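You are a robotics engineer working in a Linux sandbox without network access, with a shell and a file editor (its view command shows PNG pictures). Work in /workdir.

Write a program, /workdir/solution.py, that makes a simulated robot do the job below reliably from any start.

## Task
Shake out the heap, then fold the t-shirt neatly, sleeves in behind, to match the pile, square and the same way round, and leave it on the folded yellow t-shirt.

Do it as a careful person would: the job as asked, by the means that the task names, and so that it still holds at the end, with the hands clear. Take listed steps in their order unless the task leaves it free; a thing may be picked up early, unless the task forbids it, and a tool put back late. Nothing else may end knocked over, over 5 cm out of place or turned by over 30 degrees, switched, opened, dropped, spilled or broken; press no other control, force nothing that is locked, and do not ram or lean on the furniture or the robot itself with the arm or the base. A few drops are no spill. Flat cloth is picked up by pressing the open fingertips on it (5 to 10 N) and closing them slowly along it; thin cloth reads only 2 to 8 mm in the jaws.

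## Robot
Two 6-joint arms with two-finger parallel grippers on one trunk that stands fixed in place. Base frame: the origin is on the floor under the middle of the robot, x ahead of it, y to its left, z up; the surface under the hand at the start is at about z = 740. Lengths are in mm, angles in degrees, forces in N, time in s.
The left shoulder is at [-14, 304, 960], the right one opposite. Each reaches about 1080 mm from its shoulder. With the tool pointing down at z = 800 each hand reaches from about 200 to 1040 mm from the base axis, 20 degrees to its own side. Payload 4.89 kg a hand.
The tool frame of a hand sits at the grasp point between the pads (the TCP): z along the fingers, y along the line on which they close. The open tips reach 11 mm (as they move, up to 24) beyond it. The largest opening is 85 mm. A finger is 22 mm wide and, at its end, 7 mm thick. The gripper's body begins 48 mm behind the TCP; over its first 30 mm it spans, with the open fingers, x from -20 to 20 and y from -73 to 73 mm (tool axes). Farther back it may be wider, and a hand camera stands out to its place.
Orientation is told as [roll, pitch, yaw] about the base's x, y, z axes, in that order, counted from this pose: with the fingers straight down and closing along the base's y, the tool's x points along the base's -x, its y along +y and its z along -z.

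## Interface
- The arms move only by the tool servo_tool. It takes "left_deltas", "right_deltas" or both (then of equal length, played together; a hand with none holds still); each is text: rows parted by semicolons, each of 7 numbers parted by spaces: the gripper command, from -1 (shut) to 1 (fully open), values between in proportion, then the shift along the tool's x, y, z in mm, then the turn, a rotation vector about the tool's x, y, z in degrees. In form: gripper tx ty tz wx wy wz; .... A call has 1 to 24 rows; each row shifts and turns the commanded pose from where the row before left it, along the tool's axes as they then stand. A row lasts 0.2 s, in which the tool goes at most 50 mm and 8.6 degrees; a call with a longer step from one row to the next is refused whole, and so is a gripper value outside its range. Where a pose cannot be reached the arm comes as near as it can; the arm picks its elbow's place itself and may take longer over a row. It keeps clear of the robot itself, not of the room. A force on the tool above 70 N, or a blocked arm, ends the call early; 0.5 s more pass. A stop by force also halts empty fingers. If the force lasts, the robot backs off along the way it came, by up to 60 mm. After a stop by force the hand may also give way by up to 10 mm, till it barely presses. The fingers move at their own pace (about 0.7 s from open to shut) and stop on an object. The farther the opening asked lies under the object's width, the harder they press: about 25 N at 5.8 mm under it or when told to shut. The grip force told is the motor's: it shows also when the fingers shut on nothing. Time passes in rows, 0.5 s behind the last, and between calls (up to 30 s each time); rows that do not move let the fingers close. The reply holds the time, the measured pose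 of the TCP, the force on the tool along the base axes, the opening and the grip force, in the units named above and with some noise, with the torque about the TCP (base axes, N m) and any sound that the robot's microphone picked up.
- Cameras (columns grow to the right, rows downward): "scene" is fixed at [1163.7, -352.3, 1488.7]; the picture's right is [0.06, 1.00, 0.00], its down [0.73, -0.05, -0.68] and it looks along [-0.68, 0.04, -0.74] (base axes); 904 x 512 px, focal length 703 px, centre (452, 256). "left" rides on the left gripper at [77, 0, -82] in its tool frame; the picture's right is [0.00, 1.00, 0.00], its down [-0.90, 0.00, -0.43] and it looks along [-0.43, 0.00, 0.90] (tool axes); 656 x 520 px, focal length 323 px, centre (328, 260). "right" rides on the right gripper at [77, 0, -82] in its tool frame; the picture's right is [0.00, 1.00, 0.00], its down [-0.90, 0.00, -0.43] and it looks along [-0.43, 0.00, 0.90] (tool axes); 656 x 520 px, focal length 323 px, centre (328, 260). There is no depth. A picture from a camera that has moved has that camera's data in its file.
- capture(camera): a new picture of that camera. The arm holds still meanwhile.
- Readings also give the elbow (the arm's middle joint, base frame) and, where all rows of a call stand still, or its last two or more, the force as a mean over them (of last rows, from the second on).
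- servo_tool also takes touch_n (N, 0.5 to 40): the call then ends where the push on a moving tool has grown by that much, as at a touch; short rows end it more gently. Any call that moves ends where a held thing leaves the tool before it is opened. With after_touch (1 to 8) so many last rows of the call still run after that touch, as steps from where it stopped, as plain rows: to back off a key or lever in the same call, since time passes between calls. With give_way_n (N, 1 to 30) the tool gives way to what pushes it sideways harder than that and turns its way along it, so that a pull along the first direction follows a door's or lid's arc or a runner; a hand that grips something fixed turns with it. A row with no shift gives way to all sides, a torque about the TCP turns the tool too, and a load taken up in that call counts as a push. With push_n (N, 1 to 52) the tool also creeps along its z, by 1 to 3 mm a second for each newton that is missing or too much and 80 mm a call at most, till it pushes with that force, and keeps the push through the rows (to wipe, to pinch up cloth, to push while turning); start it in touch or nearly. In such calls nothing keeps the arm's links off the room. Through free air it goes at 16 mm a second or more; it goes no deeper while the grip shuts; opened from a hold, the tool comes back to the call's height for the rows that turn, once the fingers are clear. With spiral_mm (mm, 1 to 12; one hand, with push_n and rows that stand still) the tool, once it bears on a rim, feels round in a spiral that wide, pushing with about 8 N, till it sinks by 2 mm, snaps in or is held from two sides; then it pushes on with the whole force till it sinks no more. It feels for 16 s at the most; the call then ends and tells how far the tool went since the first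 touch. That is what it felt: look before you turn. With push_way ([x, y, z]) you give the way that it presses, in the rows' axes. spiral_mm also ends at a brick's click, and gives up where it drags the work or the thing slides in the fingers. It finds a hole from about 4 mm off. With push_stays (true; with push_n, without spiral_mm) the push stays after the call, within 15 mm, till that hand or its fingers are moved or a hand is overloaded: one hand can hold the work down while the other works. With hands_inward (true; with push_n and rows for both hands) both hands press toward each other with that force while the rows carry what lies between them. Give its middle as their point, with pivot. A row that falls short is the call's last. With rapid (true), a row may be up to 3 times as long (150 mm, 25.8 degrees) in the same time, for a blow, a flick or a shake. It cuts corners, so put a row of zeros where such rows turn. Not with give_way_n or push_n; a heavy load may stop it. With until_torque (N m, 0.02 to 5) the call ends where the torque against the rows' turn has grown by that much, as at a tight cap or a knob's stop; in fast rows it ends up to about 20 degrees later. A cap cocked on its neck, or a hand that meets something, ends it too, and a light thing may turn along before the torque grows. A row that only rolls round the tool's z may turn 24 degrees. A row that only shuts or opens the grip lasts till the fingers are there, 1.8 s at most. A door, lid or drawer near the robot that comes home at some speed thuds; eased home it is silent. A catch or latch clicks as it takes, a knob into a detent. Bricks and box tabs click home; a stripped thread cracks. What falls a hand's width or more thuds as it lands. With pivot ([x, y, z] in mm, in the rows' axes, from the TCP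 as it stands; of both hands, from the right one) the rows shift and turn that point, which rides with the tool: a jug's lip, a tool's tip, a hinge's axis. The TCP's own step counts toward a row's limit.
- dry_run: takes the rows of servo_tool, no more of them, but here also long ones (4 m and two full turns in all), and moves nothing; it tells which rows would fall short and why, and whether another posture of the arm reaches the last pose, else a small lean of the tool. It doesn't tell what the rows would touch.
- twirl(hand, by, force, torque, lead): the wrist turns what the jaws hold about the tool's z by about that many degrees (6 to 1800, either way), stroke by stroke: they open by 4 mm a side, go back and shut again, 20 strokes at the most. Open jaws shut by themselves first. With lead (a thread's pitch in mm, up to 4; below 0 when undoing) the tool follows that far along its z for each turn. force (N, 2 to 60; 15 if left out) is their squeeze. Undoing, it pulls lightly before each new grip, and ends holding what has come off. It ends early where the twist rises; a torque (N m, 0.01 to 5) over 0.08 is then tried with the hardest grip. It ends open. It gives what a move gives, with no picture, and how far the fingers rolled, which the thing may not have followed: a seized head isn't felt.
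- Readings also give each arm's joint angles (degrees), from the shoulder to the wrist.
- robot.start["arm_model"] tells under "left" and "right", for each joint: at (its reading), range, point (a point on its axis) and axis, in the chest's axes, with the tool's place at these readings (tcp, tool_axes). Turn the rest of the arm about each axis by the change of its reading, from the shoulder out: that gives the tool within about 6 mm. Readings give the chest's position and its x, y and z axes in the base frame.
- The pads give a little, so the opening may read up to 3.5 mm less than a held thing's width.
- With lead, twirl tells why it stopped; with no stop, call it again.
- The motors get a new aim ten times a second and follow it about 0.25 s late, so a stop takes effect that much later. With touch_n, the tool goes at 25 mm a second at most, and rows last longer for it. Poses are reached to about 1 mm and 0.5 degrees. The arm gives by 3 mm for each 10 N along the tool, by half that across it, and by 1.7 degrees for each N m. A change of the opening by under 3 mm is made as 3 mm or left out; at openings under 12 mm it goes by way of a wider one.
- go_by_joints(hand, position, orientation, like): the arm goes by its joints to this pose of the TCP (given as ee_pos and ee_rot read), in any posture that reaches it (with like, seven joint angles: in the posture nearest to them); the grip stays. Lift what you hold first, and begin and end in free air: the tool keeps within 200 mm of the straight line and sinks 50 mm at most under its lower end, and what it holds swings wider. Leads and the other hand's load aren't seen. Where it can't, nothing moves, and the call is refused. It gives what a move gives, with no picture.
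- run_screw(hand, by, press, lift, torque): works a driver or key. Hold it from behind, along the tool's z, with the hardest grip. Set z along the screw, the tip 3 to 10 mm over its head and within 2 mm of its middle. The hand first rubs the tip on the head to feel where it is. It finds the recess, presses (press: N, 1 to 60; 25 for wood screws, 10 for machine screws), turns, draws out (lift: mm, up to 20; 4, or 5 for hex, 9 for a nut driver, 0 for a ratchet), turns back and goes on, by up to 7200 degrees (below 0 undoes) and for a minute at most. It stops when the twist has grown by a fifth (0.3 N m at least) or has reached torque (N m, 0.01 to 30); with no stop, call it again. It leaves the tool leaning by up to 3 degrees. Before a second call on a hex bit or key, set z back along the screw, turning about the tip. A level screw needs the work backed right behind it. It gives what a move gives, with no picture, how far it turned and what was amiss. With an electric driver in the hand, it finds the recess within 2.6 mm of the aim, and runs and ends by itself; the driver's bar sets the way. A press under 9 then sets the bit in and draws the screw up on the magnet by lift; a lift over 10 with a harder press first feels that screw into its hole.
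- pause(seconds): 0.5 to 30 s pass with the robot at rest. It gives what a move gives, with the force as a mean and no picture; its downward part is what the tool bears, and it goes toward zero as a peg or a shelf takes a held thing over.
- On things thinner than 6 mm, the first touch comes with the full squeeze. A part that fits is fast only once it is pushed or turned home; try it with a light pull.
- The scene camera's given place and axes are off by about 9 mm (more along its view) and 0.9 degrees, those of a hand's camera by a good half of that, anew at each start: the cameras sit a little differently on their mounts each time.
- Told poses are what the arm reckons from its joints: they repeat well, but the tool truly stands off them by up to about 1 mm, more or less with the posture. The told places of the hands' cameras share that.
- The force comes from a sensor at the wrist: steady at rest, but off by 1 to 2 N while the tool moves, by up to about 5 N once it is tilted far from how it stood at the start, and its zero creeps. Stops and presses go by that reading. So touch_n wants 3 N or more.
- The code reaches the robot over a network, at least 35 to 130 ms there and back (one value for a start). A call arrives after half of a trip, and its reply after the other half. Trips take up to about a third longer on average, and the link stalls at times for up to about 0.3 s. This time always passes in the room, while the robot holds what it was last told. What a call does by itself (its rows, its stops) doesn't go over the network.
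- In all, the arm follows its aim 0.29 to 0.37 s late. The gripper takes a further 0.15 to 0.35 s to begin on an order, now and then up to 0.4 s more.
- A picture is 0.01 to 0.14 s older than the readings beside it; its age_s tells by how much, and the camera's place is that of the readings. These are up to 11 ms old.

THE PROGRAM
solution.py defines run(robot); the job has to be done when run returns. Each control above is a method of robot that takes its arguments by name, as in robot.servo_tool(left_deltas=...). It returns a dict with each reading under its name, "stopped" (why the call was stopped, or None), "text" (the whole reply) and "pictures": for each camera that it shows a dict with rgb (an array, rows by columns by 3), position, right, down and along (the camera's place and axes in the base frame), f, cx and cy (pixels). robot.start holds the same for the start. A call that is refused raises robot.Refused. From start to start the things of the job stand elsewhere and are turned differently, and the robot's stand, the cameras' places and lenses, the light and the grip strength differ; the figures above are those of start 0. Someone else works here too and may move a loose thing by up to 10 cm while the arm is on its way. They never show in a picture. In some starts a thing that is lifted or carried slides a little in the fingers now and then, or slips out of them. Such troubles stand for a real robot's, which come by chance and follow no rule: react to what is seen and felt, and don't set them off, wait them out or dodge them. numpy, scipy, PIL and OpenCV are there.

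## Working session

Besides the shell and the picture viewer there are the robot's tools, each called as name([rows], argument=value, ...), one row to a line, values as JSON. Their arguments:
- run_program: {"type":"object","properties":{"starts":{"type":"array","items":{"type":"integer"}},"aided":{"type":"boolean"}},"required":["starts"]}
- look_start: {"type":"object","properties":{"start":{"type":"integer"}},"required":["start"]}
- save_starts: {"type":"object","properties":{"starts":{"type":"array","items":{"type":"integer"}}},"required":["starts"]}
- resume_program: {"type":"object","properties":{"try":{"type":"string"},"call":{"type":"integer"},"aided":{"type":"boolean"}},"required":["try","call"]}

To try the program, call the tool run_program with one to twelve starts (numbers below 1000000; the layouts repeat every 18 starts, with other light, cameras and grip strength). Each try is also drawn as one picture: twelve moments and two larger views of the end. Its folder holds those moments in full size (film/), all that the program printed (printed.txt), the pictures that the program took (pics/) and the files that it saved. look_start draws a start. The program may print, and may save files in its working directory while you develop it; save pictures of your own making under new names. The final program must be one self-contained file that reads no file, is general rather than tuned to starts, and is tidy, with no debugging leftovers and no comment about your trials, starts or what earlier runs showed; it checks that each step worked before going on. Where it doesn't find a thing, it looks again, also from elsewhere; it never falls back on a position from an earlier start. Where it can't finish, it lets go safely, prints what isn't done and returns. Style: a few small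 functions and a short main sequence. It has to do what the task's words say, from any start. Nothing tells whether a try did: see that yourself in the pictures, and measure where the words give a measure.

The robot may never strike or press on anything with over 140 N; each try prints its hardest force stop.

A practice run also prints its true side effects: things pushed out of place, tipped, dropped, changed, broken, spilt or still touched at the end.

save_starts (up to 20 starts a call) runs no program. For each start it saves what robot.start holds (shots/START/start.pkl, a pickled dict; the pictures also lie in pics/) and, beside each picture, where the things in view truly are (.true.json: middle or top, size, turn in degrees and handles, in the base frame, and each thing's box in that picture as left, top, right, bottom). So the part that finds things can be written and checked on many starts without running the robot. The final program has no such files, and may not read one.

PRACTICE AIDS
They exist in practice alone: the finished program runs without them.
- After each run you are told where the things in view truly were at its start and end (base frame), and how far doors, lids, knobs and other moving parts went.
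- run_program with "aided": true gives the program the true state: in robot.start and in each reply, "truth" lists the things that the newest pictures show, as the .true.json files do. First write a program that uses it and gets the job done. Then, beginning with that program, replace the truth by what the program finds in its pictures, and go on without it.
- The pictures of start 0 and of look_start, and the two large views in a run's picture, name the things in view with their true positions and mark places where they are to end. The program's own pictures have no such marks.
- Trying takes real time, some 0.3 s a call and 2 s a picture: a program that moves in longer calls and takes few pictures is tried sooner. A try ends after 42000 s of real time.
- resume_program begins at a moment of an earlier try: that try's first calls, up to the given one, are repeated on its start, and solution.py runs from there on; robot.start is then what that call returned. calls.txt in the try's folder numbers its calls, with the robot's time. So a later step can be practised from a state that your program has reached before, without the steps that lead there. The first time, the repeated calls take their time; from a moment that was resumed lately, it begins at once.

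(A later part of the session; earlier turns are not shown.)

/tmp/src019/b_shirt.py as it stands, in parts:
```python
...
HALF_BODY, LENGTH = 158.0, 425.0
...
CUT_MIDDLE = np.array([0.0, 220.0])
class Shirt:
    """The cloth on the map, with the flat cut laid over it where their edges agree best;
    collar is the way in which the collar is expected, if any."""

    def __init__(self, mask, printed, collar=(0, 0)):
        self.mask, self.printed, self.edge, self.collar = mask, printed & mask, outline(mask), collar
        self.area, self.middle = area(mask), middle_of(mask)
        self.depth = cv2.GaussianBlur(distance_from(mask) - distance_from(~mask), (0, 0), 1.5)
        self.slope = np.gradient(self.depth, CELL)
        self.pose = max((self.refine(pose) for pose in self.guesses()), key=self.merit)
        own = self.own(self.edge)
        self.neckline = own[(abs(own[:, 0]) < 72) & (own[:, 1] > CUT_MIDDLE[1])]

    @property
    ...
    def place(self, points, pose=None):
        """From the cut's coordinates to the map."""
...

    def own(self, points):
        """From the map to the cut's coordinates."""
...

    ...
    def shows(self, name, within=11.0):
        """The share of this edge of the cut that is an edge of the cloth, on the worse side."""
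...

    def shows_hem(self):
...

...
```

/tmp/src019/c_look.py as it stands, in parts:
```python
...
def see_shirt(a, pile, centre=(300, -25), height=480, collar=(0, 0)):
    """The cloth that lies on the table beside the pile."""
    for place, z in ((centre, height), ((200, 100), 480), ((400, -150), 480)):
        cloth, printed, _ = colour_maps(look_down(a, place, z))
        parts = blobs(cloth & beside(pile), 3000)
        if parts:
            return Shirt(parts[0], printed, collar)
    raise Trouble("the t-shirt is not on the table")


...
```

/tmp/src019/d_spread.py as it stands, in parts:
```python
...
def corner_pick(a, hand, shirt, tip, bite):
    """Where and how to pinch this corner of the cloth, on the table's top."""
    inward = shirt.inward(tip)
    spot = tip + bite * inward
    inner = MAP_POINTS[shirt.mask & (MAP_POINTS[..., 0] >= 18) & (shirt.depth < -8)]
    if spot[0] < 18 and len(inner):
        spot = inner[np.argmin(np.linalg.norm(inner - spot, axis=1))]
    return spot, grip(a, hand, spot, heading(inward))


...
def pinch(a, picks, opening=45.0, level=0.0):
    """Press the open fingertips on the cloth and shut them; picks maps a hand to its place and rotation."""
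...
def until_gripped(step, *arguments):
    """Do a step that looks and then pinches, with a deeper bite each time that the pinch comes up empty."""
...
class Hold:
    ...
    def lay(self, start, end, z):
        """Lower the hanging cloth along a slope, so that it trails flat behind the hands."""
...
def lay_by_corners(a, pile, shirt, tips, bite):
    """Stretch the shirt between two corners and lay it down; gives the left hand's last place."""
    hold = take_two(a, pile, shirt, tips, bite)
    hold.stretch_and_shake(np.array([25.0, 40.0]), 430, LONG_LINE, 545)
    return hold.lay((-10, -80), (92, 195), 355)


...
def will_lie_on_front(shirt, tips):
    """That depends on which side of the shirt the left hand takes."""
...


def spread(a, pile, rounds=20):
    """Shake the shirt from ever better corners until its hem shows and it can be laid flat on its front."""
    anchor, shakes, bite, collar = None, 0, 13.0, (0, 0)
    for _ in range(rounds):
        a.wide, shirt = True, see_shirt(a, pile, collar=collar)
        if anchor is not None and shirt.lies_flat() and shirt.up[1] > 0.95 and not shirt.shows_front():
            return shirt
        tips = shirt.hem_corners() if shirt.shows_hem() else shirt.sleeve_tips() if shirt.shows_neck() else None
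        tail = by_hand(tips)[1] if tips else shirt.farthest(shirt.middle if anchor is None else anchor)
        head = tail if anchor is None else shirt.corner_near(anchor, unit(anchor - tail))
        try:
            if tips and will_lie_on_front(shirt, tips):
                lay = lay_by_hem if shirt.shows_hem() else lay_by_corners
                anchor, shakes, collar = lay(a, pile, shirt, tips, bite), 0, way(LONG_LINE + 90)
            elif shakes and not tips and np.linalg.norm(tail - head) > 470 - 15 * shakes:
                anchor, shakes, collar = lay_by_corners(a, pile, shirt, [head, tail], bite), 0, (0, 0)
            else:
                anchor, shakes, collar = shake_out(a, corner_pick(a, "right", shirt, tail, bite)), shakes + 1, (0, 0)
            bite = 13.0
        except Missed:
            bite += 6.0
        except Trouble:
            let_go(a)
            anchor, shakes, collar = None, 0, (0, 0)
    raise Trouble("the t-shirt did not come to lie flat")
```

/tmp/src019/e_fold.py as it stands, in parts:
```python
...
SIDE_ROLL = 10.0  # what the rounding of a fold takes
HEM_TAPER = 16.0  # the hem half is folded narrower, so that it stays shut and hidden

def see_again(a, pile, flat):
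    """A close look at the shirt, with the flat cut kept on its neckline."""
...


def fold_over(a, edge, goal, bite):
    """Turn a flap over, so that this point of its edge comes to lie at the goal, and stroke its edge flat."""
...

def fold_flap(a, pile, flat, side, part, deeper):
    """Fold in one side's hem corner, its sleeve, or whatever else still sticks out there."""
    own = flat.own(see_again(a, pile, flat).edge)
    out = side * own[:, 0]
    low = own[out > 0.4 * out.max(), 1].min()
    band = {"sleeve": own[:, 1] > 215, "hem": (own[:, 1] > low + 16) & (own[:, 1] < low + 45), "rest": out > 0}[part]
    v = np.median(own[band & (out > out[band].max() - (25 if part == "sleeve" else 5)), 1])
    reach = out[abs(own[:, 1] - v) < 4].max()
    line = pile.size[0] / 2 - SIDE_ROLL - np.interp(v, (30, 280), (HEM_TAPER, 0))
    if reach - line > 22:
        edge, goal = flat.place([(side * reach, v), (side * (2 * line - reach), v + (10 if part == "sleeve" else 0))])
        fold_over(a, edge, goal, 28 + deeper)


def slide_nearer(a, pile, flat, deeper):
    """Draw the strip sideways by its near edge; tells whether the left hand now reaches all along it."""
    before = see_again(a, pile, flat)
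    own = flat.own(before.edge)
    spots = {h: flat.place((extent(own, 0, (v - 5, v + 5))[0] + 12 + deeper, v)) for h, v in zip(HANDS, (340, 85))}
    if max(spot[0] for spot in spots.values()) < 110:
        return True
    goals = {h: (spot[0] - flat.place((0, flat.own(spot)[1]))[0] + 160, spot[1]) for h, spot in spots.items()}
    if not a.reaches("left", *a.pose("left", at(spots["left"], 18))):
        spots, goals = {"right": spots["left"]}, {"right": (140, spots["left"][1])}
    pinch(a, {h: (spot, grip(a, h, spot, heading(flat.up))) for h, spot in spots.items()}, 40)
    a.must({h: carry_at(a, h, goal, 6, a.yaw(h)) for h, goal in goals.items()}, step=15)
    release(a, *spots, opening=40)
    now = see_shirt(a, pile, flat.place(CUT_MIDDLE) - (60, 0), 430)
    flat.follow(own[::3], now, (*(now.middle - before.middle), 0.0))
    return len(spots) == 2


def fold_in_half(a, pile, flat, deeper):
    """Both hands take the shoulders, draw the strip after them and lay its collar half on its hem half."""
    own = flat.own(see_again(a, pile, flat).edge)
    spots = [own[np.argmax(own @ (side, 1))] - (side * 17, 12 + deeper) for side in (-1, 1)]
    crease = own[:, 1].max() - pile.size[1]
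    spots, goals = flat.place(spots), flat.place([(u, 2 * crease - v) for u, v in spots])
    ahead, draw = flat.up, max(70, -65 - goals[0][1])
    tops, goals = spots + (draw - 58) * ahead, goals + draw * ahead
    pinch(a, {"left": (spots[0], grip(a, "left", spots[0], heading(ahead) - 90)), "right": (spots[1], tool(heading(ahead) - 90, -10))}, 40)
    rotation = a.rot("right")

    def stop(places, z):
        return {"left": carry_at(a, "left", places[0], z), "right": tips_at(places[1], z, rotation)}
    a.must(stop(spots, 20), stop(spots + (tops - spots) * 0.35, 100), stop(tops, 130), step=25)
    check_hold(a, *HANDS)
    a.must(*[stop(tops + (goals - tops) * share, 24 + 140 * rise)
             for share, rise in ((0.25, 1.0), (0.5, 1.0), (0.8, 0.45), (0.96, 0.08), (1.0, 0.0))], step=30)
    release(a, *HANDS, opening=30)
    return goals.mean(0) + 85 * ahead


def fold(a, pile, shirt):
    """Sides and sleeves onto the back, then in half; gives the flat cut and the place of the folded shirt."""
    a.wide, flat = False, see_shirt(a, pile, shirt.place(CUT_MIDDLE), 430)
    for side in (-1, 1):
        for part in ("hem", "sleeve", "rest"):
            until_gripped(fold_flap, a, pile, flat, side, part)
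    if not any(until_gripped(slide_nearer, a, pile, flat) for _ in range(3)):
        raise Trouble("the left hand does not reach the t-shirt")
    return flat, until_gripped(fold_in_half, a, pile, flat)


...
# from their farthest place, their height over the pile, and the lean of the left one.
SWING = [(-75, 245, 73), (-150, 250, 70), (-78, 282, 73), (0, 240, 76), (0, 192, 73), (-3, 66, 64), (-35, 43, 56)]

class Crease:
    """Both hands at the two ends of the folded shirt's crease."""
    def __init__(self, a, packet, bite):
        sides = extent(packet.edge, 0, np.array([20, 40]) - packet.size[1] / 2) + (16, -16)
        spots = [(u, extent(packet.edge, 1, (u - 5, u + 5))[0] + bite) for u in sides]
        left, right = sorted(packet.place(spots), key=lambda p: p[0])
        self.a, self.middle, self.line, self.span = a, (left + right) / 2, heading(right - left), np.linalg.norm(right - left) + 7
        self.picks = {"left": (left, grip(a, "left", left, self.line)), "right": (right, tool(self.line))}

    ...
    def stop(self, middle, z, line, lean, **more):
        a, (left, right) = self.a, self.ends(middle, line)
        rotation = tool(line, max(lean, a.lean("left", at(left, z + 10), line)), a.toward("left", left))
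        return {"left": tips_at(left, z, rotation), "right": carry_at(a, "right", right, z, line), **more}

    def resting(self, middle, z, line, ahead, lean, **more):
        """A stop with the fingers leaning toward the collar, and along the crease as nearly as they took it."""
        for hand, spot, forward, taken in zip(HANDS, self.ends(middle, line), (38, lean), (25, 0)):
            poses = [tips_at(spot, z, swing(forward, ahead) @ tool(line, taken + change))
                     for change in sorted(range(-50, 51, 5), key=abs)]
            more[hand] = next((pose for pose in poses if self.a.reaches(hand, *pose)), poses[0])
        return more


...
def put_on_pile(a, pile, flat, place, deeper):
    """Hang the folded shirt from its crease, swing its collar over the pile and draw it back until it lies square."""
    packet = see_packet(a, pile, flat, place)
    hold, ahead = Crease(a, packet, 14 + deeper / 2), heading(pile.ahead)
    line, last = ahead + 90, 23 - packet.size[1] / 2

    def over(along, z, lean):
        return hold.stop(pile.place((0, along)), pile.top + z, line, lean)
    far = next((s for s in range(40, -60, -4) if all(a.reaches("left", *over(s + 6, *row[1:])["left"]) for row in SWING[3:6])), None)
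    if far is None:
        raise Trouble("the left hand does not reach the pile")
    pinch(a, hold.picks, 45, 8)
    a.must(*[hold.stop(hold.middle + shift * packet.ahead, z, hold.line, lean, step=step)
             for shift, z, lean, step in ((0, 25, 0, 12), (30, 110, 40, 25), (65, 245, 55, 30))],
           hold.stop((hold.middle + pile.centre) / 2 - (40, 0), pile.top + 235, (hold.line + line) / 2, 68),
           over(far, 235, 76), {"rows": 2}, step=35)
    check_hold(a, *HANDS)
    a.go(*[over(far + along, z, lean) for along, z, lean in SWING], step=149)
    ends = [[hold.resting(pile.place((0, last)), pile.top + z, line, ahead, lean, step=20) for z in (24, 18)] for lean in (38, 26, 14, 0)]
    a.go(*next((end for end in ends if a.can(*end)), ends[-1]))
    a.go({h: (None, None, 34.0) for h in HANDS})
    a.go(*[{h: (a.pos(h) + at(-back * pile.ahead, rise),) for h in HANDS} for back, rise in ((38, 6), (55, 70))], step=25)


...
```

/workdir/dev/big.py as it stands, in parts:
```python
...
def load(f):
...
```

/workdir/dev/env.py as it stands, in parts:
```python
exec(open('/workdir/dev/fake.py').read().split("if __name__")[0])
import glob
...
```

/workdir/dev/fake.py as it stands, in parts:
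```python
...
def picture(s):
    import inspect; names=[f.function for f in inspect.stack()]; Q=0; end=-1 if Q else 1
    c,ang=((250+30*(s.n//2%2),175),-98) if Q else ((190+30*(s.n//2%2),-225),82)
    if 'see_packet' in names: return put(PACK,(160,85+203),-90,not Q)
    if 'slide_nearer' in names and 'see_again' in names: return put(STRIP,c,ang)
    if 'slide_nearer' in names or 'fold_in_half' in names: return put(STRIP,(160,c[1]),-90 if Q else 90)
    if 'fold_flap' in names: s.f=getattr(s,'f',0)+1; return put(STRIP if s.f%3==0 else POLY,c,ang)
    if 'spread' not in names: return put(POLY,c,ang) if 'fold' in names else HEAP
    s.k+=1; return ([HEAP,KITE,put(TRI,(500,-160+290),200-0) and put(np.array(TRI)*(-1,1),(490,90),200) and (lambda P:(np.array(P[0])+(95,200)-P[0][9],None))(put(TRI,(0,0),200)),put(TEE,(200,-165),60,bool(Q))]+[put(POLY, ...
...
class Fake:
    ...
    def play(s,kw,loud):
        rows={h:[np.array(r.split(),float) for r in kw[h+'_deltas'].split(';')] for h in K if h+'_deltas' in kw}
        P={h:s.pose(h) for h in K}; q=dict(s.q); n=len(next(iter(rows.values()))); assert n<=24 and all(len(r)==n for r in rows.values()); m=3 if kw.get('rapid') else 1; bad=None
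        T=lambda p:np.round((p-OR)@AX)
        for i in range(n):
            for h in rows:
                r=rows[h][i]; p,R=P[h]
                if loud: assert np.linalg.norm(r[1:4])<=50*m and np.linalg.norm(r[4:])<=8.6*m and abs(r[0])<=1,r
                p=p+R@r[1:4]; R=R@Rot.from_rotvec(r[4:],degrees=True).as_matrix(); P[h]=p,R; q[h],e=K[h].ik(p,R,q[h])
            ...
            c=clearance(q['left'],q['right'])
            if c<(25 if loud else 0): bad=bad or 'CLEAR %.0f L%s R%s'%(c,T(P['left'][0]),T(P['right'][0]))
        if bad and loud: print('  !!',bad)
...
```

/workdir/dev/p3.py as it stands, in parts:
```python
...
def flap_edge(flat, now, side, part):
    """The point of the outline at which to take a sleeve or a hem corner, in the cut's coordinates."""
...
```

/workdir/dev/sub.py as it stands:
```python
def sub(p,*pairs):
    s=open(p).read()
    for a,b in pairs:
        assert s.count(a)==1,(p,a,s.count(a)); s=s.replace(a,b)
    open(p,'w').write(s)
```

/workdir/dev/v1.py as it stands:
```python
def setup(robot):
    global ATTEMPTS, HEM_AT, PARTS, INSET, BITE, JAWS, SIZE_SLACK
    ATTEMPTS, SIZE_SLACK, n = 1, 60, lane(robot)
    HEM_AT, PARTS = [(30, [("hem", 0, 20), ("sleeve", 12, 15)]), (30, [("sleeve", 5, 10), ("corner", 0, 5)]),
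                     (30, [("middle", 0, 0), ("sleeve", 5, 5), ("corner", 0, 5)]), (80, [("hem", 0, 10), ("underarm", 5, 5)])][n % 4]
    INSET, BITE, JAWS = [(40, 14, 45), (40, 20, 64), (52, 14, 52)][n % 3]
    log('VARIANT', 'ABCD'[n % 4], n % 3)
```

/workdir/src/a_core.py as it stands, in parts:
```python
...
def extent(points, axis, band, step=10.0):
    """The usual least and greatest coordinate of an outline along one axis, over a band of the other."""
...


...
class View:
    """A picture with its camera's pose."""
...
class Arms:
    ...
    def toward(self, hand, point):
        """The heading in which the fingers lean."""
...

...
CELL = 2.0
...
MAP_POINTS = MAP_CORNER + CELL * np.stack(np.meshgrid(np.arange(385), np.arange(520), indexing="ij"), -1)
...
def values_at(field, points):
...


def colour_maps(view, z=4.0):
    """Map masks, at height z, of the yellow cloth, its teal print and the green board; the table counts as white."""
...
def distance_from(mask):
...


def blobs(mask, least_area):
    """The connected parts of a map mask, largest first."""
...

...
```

```bash
cd /workdir && python3 - <<'EOF'
exec(open('dev/sub.py').read())
sub('src/b_shirt.py',
('''    collar is the way in which the collar is expected, if any."""

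    def __init__(self, mask, printed, collar=(0, 0)):''','''    room tells where the fingers may go, and collar the way in which the collar is expected, if any."""

    def __init__(self, mask, printed, room, collar):'''),
('''        self.slope = np.gradient(self.depth, CELL)
''','''        self.slope = np.gradient(self.depth, CELL)
        self.grippable = MAP_POINTS[mask & room] if (mask & room).any() else MAP_POINTS[mask]
'''),
('''        own = self.own(self.edge)
        self.neckline = own[(abs(own[:, 0]) < 72) & (own[:, 1] > CUT_MIDDLE[1])]''','''        self.shape = self.own(self.edge)
        self.neckline = self.shape[(abs(self.shape[:, 0]) < 72) & (self.shape[:, 1] > CUT_MIDDLE[1])]'''),
('''        own = self.own(self.edge)
        return (self.area > 118000 and self.shows("top", 14) >= 0.5 and np.ptp(extent(own, 1, (-25, 25))) > LENGTH - 42
                and np.ptp(extent(own, 0, (130, 220))) > 2 * HALF_BODY - 25)''','''        length, width = np.ptp(extent(self.shape, 1, (-25, 25))), np.ptp(extent(self.shape, 0, (130, 220)))
        return self.area > 118000 and self.shows("top", 14) >= 0.5 and length > LENGTH - 42 and width > 2 * HALF_BODY - 25'''))
sub('src/c_look.py',
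("            return Shirt(parts[0], printed, collar)","            return Shirt(parts[0], printed, (MAP_POINTS[..., 0] >= 18) & (distance_from(pile.mask) > 60), collar)"))
sub('src/d_spread.py',
('''    """Where and how to pinch this corner of the cloth, on the table's top."""
    inward = shirt.inward(tip)
    spot = tip + bite * inward
    inner = MAP_POINTS[shirt.mask & (MAP_POINTS[..., 0] >= 18) & (shirt.depth < -8)]
    if spot[0] < 18 and len(inner):
        spot = inner[np.argmin(np.linalg.norm(inner - spot, axis=1))]
    return''','''    """Where and how to pinch this corner of the cloth."""
    inward, spots = shirt.inward(tip), shirt.grippable
    spot = spots[np.argmin(np.linalg.norm(spots - tip - bite * inward, axis=1) + 2 * np.maximum(values_at(shirt.depth, spots), -6))]
    return'''),
("    return hold.lay((-10, -80), (92, 195), 355)","    return hold.lay((-10, -80), (92, np.clip(MAP_POINTS[pile.mask][:, 1].min() - 75, 160, 195)), 355)"),
('''            if tips and will_lie_on_front(shirt, tips):''','''            if tips and (will_lie_on_front(shirt, tips) or not shirt.shows_hem()):'''))
s=open('src/e_fold.py').read()
i,j=s.index('def fold_flap'),s.index('def slide_nearer')
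s=s[:i]+'''def flap_edge(shape, side, part):
    """How far out, and how far up, a part of one side is taken."""
    out, v = side * shape[:, 0], shape[:, 1]
    low = v[out > 0.4 * out.max()].min()
    band, spare = {"sleeve": (v > 200, 25), "hem": (abs(v - low - HEM_AT) < 15, 5), "middle": (abs(v - 195) < 10, 5),
                   "corner": (v < low + 90, 4), "underarm": ((v > 170) & (out > out.max() - 45), 10)}[part]
    score = out - {"corner": 0.4, "underarm": 0.6}.get(part, 0) * v
    level = np.median(v[band & (score > score[band].max() - spare)])
    return out[abs(v - level) < 4].max(), level


def fold_flap(a, pile, flat, side, part, further, upward, deeper):
    """Turn a part of one side over, to where it belongs by the shirt's shape when flat."""
    out, v = flap_edge(flat.own(see_again(a, pile, flat).edge), side, part)
    flat_out, flat_v = flap_edge(flat.shape, side, part)
    line = pile.size[0] / 2 - SIDE_ROLL - np.interp(flat_v, (30, 280), (HEM_TAPER, 0))
    if out - line > 15:
        edge, goal = flat.place([(side * out, v), (side * (2 * line - flat_out - further), flat_v + upward)])
        fold_over(a, edge, goal, 28 + deeper)


HEM_AT, PARTS = 30, [("hem", 0, 20), ("sleeve", 12, 15)]
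INSET, BITE, JAWS = 42, 14, 45


'''+s[j:]
open('src/e_fold.py','w').write(s)
sub('src/e_fold.py',("HEM_TAPER = 16.0","HEM_TAPER = 8.0"),
('''        for part in ("hem", "sleeve", "rest"):
            until_gripped(fold_flap, a, pile, flat, side, part)''','''        for part in PARTS:
            until_gripped(fold_flap, a, pile, flat, side, *part)'''),
("    crease = own[:, 1].max() - pile.size[1]\n","    crease = own[:, 1].max() - pile.size[1] - BITE\n"),
("SWING = [(-75, 245, 73), (-150, 250, 70), (-78, 282, 73), (0, 240, 76), (0, 192, 73), (-3, 66, 64), (-35, 43, 56)]","SWING = [(-75, 258, 73), (-150, 263, 70), (-78, 295, 73), (0, 253, 76), (0, 203, 73), (-3, 70, 64), (-35, 45, 60)]"),
("packet.size[1] / 2) + (16, -16)","packet.size[1] / 2) + (INSET + 4, -INSET)"),
("np.linalg.norm(right - left) + 7","np.linalg.norm(right - left) + 5"),
("line)), a.toward(\"left\", left))","line)), a.toward(\"left\", left) + 10)"),
("(38, lean), (25, 0))","(56, lean), (20, 0))"),
("Crease(a, packet, 14 + deeper / 2)","Crease(a, packet, BITE + deeper / 2)"),
("23 - packet.size[1] / 2","25 - pile.size[1] / 2"),
("pinch(a, hold.picks, 45, 8)","pinch(a, hold.picks, JAWS, 8)"),
("(65, 245, 55, 30)","(65, 258, 50, 30)"),("pile.top + 235,","pile.top + 248,"),("over(far, 235, 76)","over(far, 248, 76)"),
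("for lean in (38, 26, 14, 0)]","for lean in (30, 20, 10, 0)]"))
sub('dev/fake.py',("c<(25 if loud else 0)","c<(-10 if loud else -15)"),("STRIP if s.f%3==0 else POLY","POLY"))
EOF
dev/b.sh dev/hook.py dev/v1.py; python3 dev/fake.py 0 4 8 12 1 9 2>&1 | tail -40
cat > /tmp/t1.py <<'EOF'
exec(open('/workdir/dev/env.py').read())
for f in sorted(glob.glob('/workdir/runs/019_start*/k*_fold.pkl')):
    d=pickle.load(open(f,'rb')); c,p,_=colour_maps(View(*d['view'])); m=blobs(c&(MAP_POINTS[...,1]<250),3000)[0]; s=Shirt(m,p,m,(0,0))
    print(f.split('/')[3],*[(part,[np.round(flap_edge(s.shape,side,part)).astype(int).tolist() for side in (-1,1)]) for part in('hem','corner','middle','sleeve','underarm')])
EOF
python3 /tmp/t1.py
```

```text
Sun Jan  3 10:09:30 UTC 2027
== 0
  !! CLEAR -10 L[153. 328.  99.] R[152. 429. 108.]
== 4
== 8
  !! CLEAR -25 L[115.  75. 103.] R[191.  75. 100.]
  !! CLEAR -25 L[115.  75.  41.] R[191.  75.  43.]
  !! CLEAR -25 L[115.  75.  24.] R[191.  75.  38.]
  !! CLEAR -25 L[115.  75.  23.] R[191.  75.  24.]
  !! CLEAR -23 L[114.  76.  33.] R[192.  75.  33.]
  !! CLEAR -11 L[120. 305.  98.] R[110. 381. 108.]
  !! CLEAR -14 L[ 88. 289.  84.] R[ 75. 368.  93.]
  !! CLEAR -14 L[ 71. 282.  87.] R[ 57. 362.  96.]
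  !! CLEAR -14 L[ 37. 270. 154.] R[ 23. 349. 163.]
== 12
  !! CLEAR -13 L[175. 321. 100.] R[157. 417. 109.]
  !! CLEAR -12 L[171. 314.  84.] R[147. 414.  92.]
  !! CLEAR -12 L[153. 308.  87.] R[129. 407.  95.]
  !! CLEAR -12 L[120. 296. 154.] R[ 96. 395. 162.]
== 1
  !! CLEAR -10 L[153. 328. 100.] R[153. 429. 109.]
== 9
  !! CLEAR -10 L[139. 303. 102.] R[123. 397. 112.]
019_start18 ('hem', [[151, 53], [153, 67]]) ('corner', [[151, 40], [153, 56]]) ('middle', [[154, 195], [156, 196]]) ('sleeve', [[212, 338], [241, 316]]) ('underarm', [[187, 273], [226, 291]])
019_start20 ('hem', [[145, 29], [153, 19]]) ('corner', [[143, 22], [160, -7]]) ('middle', [[157, 195], [157, 194]]) ('sleeve', [[234, 308], [208, 311]]) ('underarm', [[235, 300], [196, 260]])
019_start21 ('hem', [[143, 36], [154, 54]]) ('corner', [[141, 25], [159, 37]]) ('middle', [[153, 195], [156, 196]]) ('sleeve', [[242, 313], [191, 293]]) ('underarm', [[236, 301], [197, 247]])
019_start22 ('hem', [[153, 38], [163, 58]]) ('corner', [[152, 32], [163, 49]]) ('middle', [[161, 196], [160, 195]]) ('sleeve', [[222, 304], [197, 294]]) ('underarm', [[209, 270], [202, 245]])
019_start24 ('hem', [[157, 35], [157, 17]]) ('corner', [[155, 33], [158, -7]]) ('middle', [[159, 195], [163, 196]]) ('sleeve', [[201, 330], [217, 298]]) ('underarm', [[185, 289], [210, 262]])
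019_start26 ('hem', [[151, 28], [151, 17]]) ('corner', [[151, 23], [160, -9]]) ('middle', [[163, 195], [161, 196]]) ('sleeve', [[215, 325], [223, 300]]) ('underarm', [[198, 279], [210, 267]])
019_start27 ('hem', [[151, 32], [157, 31]]) ('corner', [[148, 17], [159, 15]]) ('middle', [[160, 194], [161, 196]]) ('sleeve', [[217, 310], [203, 292]]) ('underarm', [[203, 259], [199, 244]])
019_start28 ('hem', [[158, 41], [162, 20]]) ('corner', [[158, 38], [169, 9]]) ('middle', [[166, 195], [160, 195]]) ('sleeve', [[203, 318], [199, 303]]) ('underarm', [[165, 180], [161, 181]])
019_start31 ('hem', [[156, 32], [152, 34]]) ('corner', [[153, 17], [156, 8]]) ('middle', [[159, 195], [161, 194]]) ('sleeve', [[210, 316], [234, 305]]) ('underarm', [[199, 271], [235, 294]])
019_start32 ('hem', [[155, 41], [161, 20]]) ('corner', [[155, 28], [165, -6]]) ('middle', [[165, 194], [159, 195]]) ('sleeve', [[190, 289], [245, 314]]) ('underarm', [[165, 180], [226, 287]])
019_start34 ('hem', [[151, 36], [155, 30]]) ('corner', [[151, 38], [157, 14]]) ('middle', [[163, 195], [160, 195]]) ('sleeve', [[202, 316], [206, 297]]) ('underarm', [[162, 177], [205, 257]])
019_start35 ('hem', [[148, 32], [151, 26]]) ('corner', [[148, 30], [157, 2]]) ('middle', [[164, 194], [159, 195]]) ('sleeve', [[205, 300], [184, 317]]) ('underarm', [[206, 251], [158, 180]])
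```

```bash
cd /workdir && python3 - <<'EOF'
exec(open('dev/sub.py').read())
sub('src/e_fold.py',("((v > 170) & (out > out.max() - 45), 10)","((v > 200) & (out > out.max() - 24), 10)"),
("packet.size[1] / 2) + (INSET + 4, -INSET)","packet.size[1] / 2).mean() + np.array([-0.5, 0.5]) * APART"),("INSET, BITE, JAWS = 42,","APART, BITE, JAWS = 100,"))
sub('dev/v1.py',("PARTS, INSET,","PARTS, APART,"),("INSET, BITE, JAWS = [(40, 14, 45), (40, 20, 64), (52, 14, 52)]","APART, BITE, JAWS = [(100, 14, 45), (100, 20, 64), (124, 16, 52)]"))
EOF
dev/b.sh dev/hook.py dev/v1.py; python3 dev/fake.py 0 8 9 2>&1 | tail
```

```text
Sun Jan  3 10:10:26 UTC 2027
== 0
== 8
== 9
  !! CLEAR -13 L[133. 294. 100.] R[110. 399. 109.]
```

run_program(starts=[0,1,2,3,4,5,6,7,8,9,10,11], aided=true)

```text
start 0: the program ran to its end; ended at 439 s after 235 calls; force stops 0; side effects: none; picture: runs/022_start0/film.png
truly, at the start (base frame, mm): yellow pile top [809.0, -281.0, 791.0], turned -128.0 degrees; yellow printed t-shirt middle [572.0, -533.0, 770.0], its own corners (two of the hem, then the upper outer ends) [[627.0, -577.0, 742.0], [584.0, -543.0, 741.0], [618.0, -435.0, 741.0], [561.0, -629.0, 741.0]], the middle of its top edge [529.0, -453.0, 744.0], 20% lying open; folded yellow t-shirt middle [802.0, -282.0, 780.0], turned -127.0 degrees
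truly, at the end (base frame, mm): yellow pile top [808.0, -281.0, 791.0], turned -128.0 degrees; yellow printed t-shirt middle [795.0, -280.0, 803.0], its own corners (two of the hem, then the upper outer ends) [[899.0, -283.0, 810.0], [822.0, -383.0, 804.0], [858.0, -311.0, 799.0], [870.0, -264.0, 799.0]], the middle of its top edge [878.0, -346.0, 794.0], 29% lying open; folded yellow t-shirt middle [801.0, -282.0, 780.0], turned -127.0 degrees; folded yellow t-shirt middle [817.0, -283.0, 759.0], turned -130.0 degrees; stock board middle [809.0, -281.0, 744.0], turned -128.0 degrees
The t-shirt is not neatly folded on the pile: the t-shirt does not lie square on the pile

start 1: the program ran to its end; ended at 304 s after 169 calls; force stops 0; side effects: none; picture: runs/022_start1/film.png
truly, at the start (base frame, mm): yellow pile top [831.0, -301.0, 791.0], turned -126.0 degrees; yellow printed t-shirt middle [572.0, -533.0, 770.0], its own corners (two of the hem, then the upper outer ends) [[627.0, -577.0, 742.0], [584.0, -543.0, 741.0], [618.0, -435.0, 741.0], [561.0, -629.0, 741.0]], the middle of its top edge [529.0, -453.0, 744.0], 20% lying open
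truly, at the end (base frame, mm): yellow pile top [824.0, -303.0, 791.0], turned -130.0 degrees; yellow printed t-shirt middle [793.0, -279.0, 814.0], its own corners (two of the hem, then the upper outer ends) [[850.0, -268.0, 797.0], [794.0, -354.0, 815.0], [813.0, -306.0, 796.0], [847.0, -221.0, 802.0]], the middle of its top edge [855.0, -343.0, 792.0], 22% lying open; folded yellow t-shirt middle [817.0, -303.0, 780.0], turned -129.0 degrees; folded yellow t-shirt middle [831.0, -305.0, 759.0], turned -131.0 degrees; stock board middle [832.0, -301.0, 744.0], turned -126.0 degrees
The t-shirt is not neatly folded on the pile: the t-shirt does not lie square on the pile

start 2: the program ran to its end; ended at 362 s after 195 calls; force stops 0; side effects: none; picture: runs/022_start2/film.png
truly, at the start (base frame, mm): yellow pile top [853.0, -306.0, 791.0], turned -132.0 degrees; yellow printed t-shirt middle [602.0, -528.0, 770.0], its own corners (two of the hem, then the upper outer ends) [[546.0, -483.0, 742.0], [590.0, -518.0, 741.0], [556.0, -625.0, 741.0], [613.0, -432.0, 741.0]], the middle of its top edge [644.0, -608.0, 744.0], 20% lying open
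truly, at the end (base frame, mm): yellow pile top [846.0, -307.0, 791.0], turned -135.0 degrees; yellow printed t-shirt middle [804.0, -280.0, 812.0], its own corners (two of the hem, then the upper outer ends) [[883.0, -274.0, 792.0], [785.0, -390.0, 790.0], [858.0, -278.0, 797.0], [820.0, -242.0, 824.0]], the middle of its top edge [876.0, -342.0, 792.0], 23% lying open; folded yellow t-shirt middle [839.0, -307.0, 780.0], turned -134.0 degrees; folded yellow t-shirt middle [850.0, -310.0, 759.0], turned -136.0 degrees; stock board middle [854.0, -306.0, 744.0], turned -132.0 degrees
The t-shirt is not neatly folded on the pile: the t-shirt does not lie square on the pile

start 3: the program ran to its end; ended at 384 s after 209 calls; force stops 0; side effects: none; picture: runs/022_start3/film.png
truly, at the start (base frame, mm): yellow pile top [831.0, -298.0, 791.0], turned -147.0 degrees; yellow printed t-shirt middle [572.0, -533.0, 770.0], its own corners (two of the hem, then the upper outer ends) [[627.0, -577.0, 742.0], [584.0, -543.0, 741.0], [618.0, -435.0, 741.0], [561.0, -629.0, 741.0]], the middle of its top edge [529.0, -453.0, 744.0], 20% lying open
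truly, at the end (base frame, mm): yellow pile top [822.0, -294.0, 791.0], turned -150.0 degrees; yellow printed t-shirt middle [810.0, -283.0, 807.0], its own corners (two of the hem, then the upper outer ends) [[904.0, -294.0, 802.0], [742.0, -370.0, 796.0], [756.0, -287.0, 802.0], [900.0, -307.0, 809.0]], the middle of its top edge [854.0, -386.0, 792.0], 28% lying open; folded yellow t-shirt middle [815.0, -292.0, 780.0], turned -149.0 degrees; folded yellow t-shirt middle [822.0, -299.0, 759.0], turned -152.0 degrees; stock board middle [832.0, -298.0, 744.0], turned -147.0 degrees

start 4: the program ran to its end; ended at 402 s after 211 calls; force stops 0; side effects: none; picture: runs/022_start4/film.png
truly, at the start (base frame, mm): yellow pile top [811.0, -295.0, 791.0], turned -128.0 degrees; yellow printed t-shirt middle [602.0, -528.0, 770.0], its own corners (two of the hem, then the upper outer ends) [[546.0, -483.0, 742.0], [590.0, -518.0, 741.0], [556.0, -625.0, 741.0], [613.0, -432.0, 741.0]], the middle of its top edge [644.0, -608.0, 744.0], 20% lying open
truly, at the end (base frame, mm): yellow pile top [811.0, -295.0, 791.0], turned -128.0 degrees; yellow printed t-shirt middle [790.0, -284.0, 807.0], its own corners (two of the hem, then the upper outer ends) [[919.0, -326.0, 800.0], [800.0, -346.0, 808.0], [840.0, -298.0, 811.0], [828.0, -256.0, 800.0]], the middle of its top edge [865.0, -337.0, 798.0], 26% lying open; folded yellow t-shirt middle [804.0, -295.0, 780.0], turned -127.0 degrees; folded yellow t-shirt middle [819.0, -296.0, 759.0], turned -130.0 degrees; stock board middle [811.0, -295.0, 744.0], turned -128.0 degrees
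The t-shirt is not neatly folded on the pile: the t-shirt does not lie square on the pile

start 5: the program ran to its end; ended at 290 s after 162 calls; force stops 0; side effects: none; picture: runs/022_start5/film.png
truly, at the start (base frame, mm): yellow pile top [834.0, -291.0, 791.0], turned -115.0 degrees; yellow printed t-shirt middle [572.0, -533.0, 770.0], its own corners (two of the hem, then the upper outer ends) [[627.0, -577.0, 742.0], [584.0, -543.0, 741.0], [618.0, -435.0, 741.0], [561.0, -629.0, 741.0]], the middle of its top edge [529.0, -453.0, 744.0], 20% lying open
truly, at the end (base frame, mm): yellow pile top [834.0, -292.0, 791.0], turned -116.0 degrees; yellow printed t-shirt middle [815.0, -292.0, 805.0], its own corners (two of the hem, then the upper outer ends) [[917.0, -284.0, 796.0], [836.0, -410.0, 761.0], [852.0, -337.0, 795.0], [872.0, -254.0, 799.0]], the middle of its top edge [911.0, -337.0, 792.0], 28% lying open; folded yellow t-shirt middle [827.0, -294.0, 780.0], turned -114.0 degrees; folded yellow t-shirt middle [839.0, -293.0, 759.0], turned -117.0 degrees; stock board middle [834.0, -291.0, 744.0], turned -115.0 degrees
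The t-shirt is not neatly folded on the pile: the t-shirt does not lie square on the pile

start 6: the program ran to its end; ended at 438 s after 231 calls; force stops 0; side effects: none; picture: runs/022_start6/film.png
truly, at the start (base frame, mm): yellow pile top [870.0, -299.0, 791.0], turned -159.0 degrees; yellow printed t-shirt middle [572.0, -533.0, 770.0], its own corners (two of the hem, then the upper outer ends) [[627.0, -577.0, 742.0], [584.0, -543.0, 741.0], [618.0, -435.0, 741.0], [561.0, -629.0, 741.0]], the middle of its top edge [529.0, -453.0, 744.0], 20% lying open
truly, at the end (base frame, mm): yellow pile top [868.0, -299.0, 791.0], turned -160.0 degrees; yellow printed t-shirt middle [852.0, -289.0, 807.0], its own corners (two of the hem, then the upper outer ends) [[949.0, -400.0, 792.0], [853.0, -401.0, 811.0], [816.0, -263.0, 804.0], [880.0, -225.0, 800.0]], the middle of its top edge [873.0, -367.0, 797.0], 27% lying open; folded yellow t-shirt middle [862.0, -296.0, 780.0], turned -159.0 degrees; folded yellow t-shirt middle [872.0, -299.0, 759.0], turned -161.0 degrees; stock board middle [871.0, -300.0, 744.0], turned -159.0 degrees
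The t-shirt is not neatly folded on the pile: the t-shirt does not lie square on the pile

start 7: the program ran to its end; ended at 331 s after 164 calls; force stops 0; side effects: none; picture: runs/022_start7/film.png
truly, at the start (base frame, mm): yellow pile top [842.0, -306.0, 791.0], turned -152.0 degrees; yellow printed t-shirt middle [572.0, -533.0, 770.0], its own corners (two of the hem, then the upper outer ends) [[627.0, -577.0, 742.0], [584.0, -543.0, 741.0], [618.0, -436.0, 741.0], [561.0, -629.0, 741.0]], the middle of its top edge [529.0, -453.0, 744.0], 20% lying open
truly, at the end (base frame, mm): yellow pile top [842.0, -306.0, 791.0], turned -152.0 degrees; yellow printed t-shirt middle [575.0, -608.0, 755.0], its own corners (two of the hem, then the upper outer ends) [[478.0, -552.0, 747.0], [613.0, -390.0, 772.0], [650.0, -681.0, 763.0], [570.0, -723.0, 741.0]], the middle of its top edge [563.0, -771.0, 752.0], 40% lying open; folded yellow t-shirt middle [835.0, -303.0, 780.0], turned -151.0 degrees
EXC Late()

start 8: the program ran to its end; ended at 306 s after 149 calls; force stops 0; side effects: none; picture: runs/022_start8/film.png
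truly, at the start (base frame, mm): yellow pile top [824.0, -273.0, 791.0], turned -143.0 degrees; yellow printed t-shirt middle [572.0, -533.0, 770.0], its own corners (two of the hem, then the upper outer ends) [[627.0, -577.0, 742.0], [584.0, -543.0, 741.0], [618.0, -435.0, 741.0], [561.0, -629.0, 741.0]], the middle of its top edge [529.0, -453.0, 744.0], 20% lying open
truly, at the end (base frame, mm): yellow pile top [824.0, -273.0, 791.0], turned -143.0 degrees; yellow printed t-shirt middle [602.0, -615.0, 751.0], its own corners (two of the hem, then the upper outer ends) [[629.0, -604.0, 742.0], [487.0, -797.0, 742.0], [630.0, -795.0, 753.0], [608.0, -379.0, 758.0]], the middle of its top edge [552.0, -580.0, 758.0], 45% lying open; folded yellow t-shirt middle [817.0, -271.0, 780.0], turned -141.0 degrees; folded yellow t-shirt middle [822.0, -281.0, 759.0], turned -144.0 degrees
EXC Late()

start 9: the program ran to its end; ended at 324 s after 179 calls; force stops 0; side effects: none; picture: runs/022_start9/film.png
truly, at the start (base frame, mm): yellow pile top [835.0, -258.0, 791.0], turned -141.0 degrees; yellow printed t-shirt middle [572.0, -533.0, 770.0], its own corners (two of the hem, then the upper outer ends) [[627.0, -577.0, 742.0], [584.0, -543.0, 741.0], [618.0, -435.0, 741.0], [561.0, -629.0, 741.0]], the middle of its top edge [529.0, -453.0, 744.0], 20% lying open
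truly, at the end (base frame, mm): yellow pile top [834.0, -259.0, 791.0], turned -141.0 degrees; yellow printed t-shirt middle [822.0, -248.0, 806.0], its own corners (two of the hem, then the upper outer ends) [[874.0, -271.0, 809.0], [843.0, -378.0, 798.0], [864.0, -242.0, 816.0], [878.0, -209.0, 804.0]], the middle of its top edge [877.0, -325.0, 796.0], 25% lying open; folded yellow t-shirt middle [827.0, -257.0, 780.0], turned -140.0 degrees; folded yellow t-shirt middle [833.0, -266.0, 759.0], turned -143.0 degrees; stock board middle [835.0, -258.0, 744.0], turned -141.0 degrees

start 10: the program ran to its end; ended at 452 s after 237 calls; force stops 0; side effects: none; picture: runs/022_start10/film.png
truly, at the start (base frame, mm): yellow pile top [836.0, -278.0, 791.0], turned -122.0 degrees; yellow printed t-shirt middle [572.0, -533.0, 770.0], its own corners (two of the hem, then the upper outer ends) [[627.0, -577.0, 742.0], [584.0, -543.0, 741.0], [618.0, -435.0, 741.0], [561.0, -629.0, 741.0]], the middle of its top edge [529.0, -453.0, 744.0], 20% lying open
truly, at the end (base frame, mm): yellow pile top [836.0, -278.0, 791.0], turned -122.0 degrees; yellow printed t-shirt middle [806.0, -267.0, 807.0], its own corners (two of the hem, then the upper outer ends) [[909.0, -311.0, 795.0], [845.0, -385.0, 796.0], [846.0, -300.0, 796.0], [822.0, -220.0, 801.0]], the middle of its top edge [896.0, -309.0, 801.0], 24% lying open; folded yellow t-shirt middle [830.0, -279.0, 780.0], turned -121.0 degrees; folded yellow t-shirt middle [845.0, -277.0, 759.0], turned -123.0 degrees; stock board middle [836.0, -278.0, 744.0], turned -122.0 degrees

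start 11: the program ran to its end; ended at 445 s after 229 calls; force stops 0; side effects: none; picture: runs/022_start11/film.png
truly, at the start (base frame, mm): yellow pile top [856.0, -297.0, 791.0], turned -130.0 degrees; yellow printed t-shirt middle [602.0, -528.0, 770.0], its own corners (two of the hem, then the upper outer ends) [[546.0, -483.0, 742.0], [590.0, -518.0, 741.0], [556.0, -625.0, 741.0], [613.0, -432.0, 741.0]], the middle of its top edge [644.0, -608.0, 744.0], 20% lying open
truly, at the end (base frame, mm): yellow pile top [851.0, -297.0, 791.0], turned -133.0 degrees; yellow printed t-shirt middle [825.0, -286.0, 807.0], its own corners (two of the hem, then the upper outer ends) [[900.0, -312.0, 804.0], [846.0, -365.0, 809.0], [864.0, -328.0, 796.0], [868.0, -235.0, 799.0]], the middle of its top edge [907.0, -362.0, 792.0], 28% lying open; folded yellow t-shirt middle [844.0, -297.0, 780.0], turned -131.0 degrees; folded yellow t-shirt middle [858.0, -301.0, 759.0], turned -134.0 degrees; stock board middle [856.0, -297.0, 744.0], turned -130.0 degrees
The t-shirt is not neatly folded on the pile: the t-shirt does not lie square on the pile
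```

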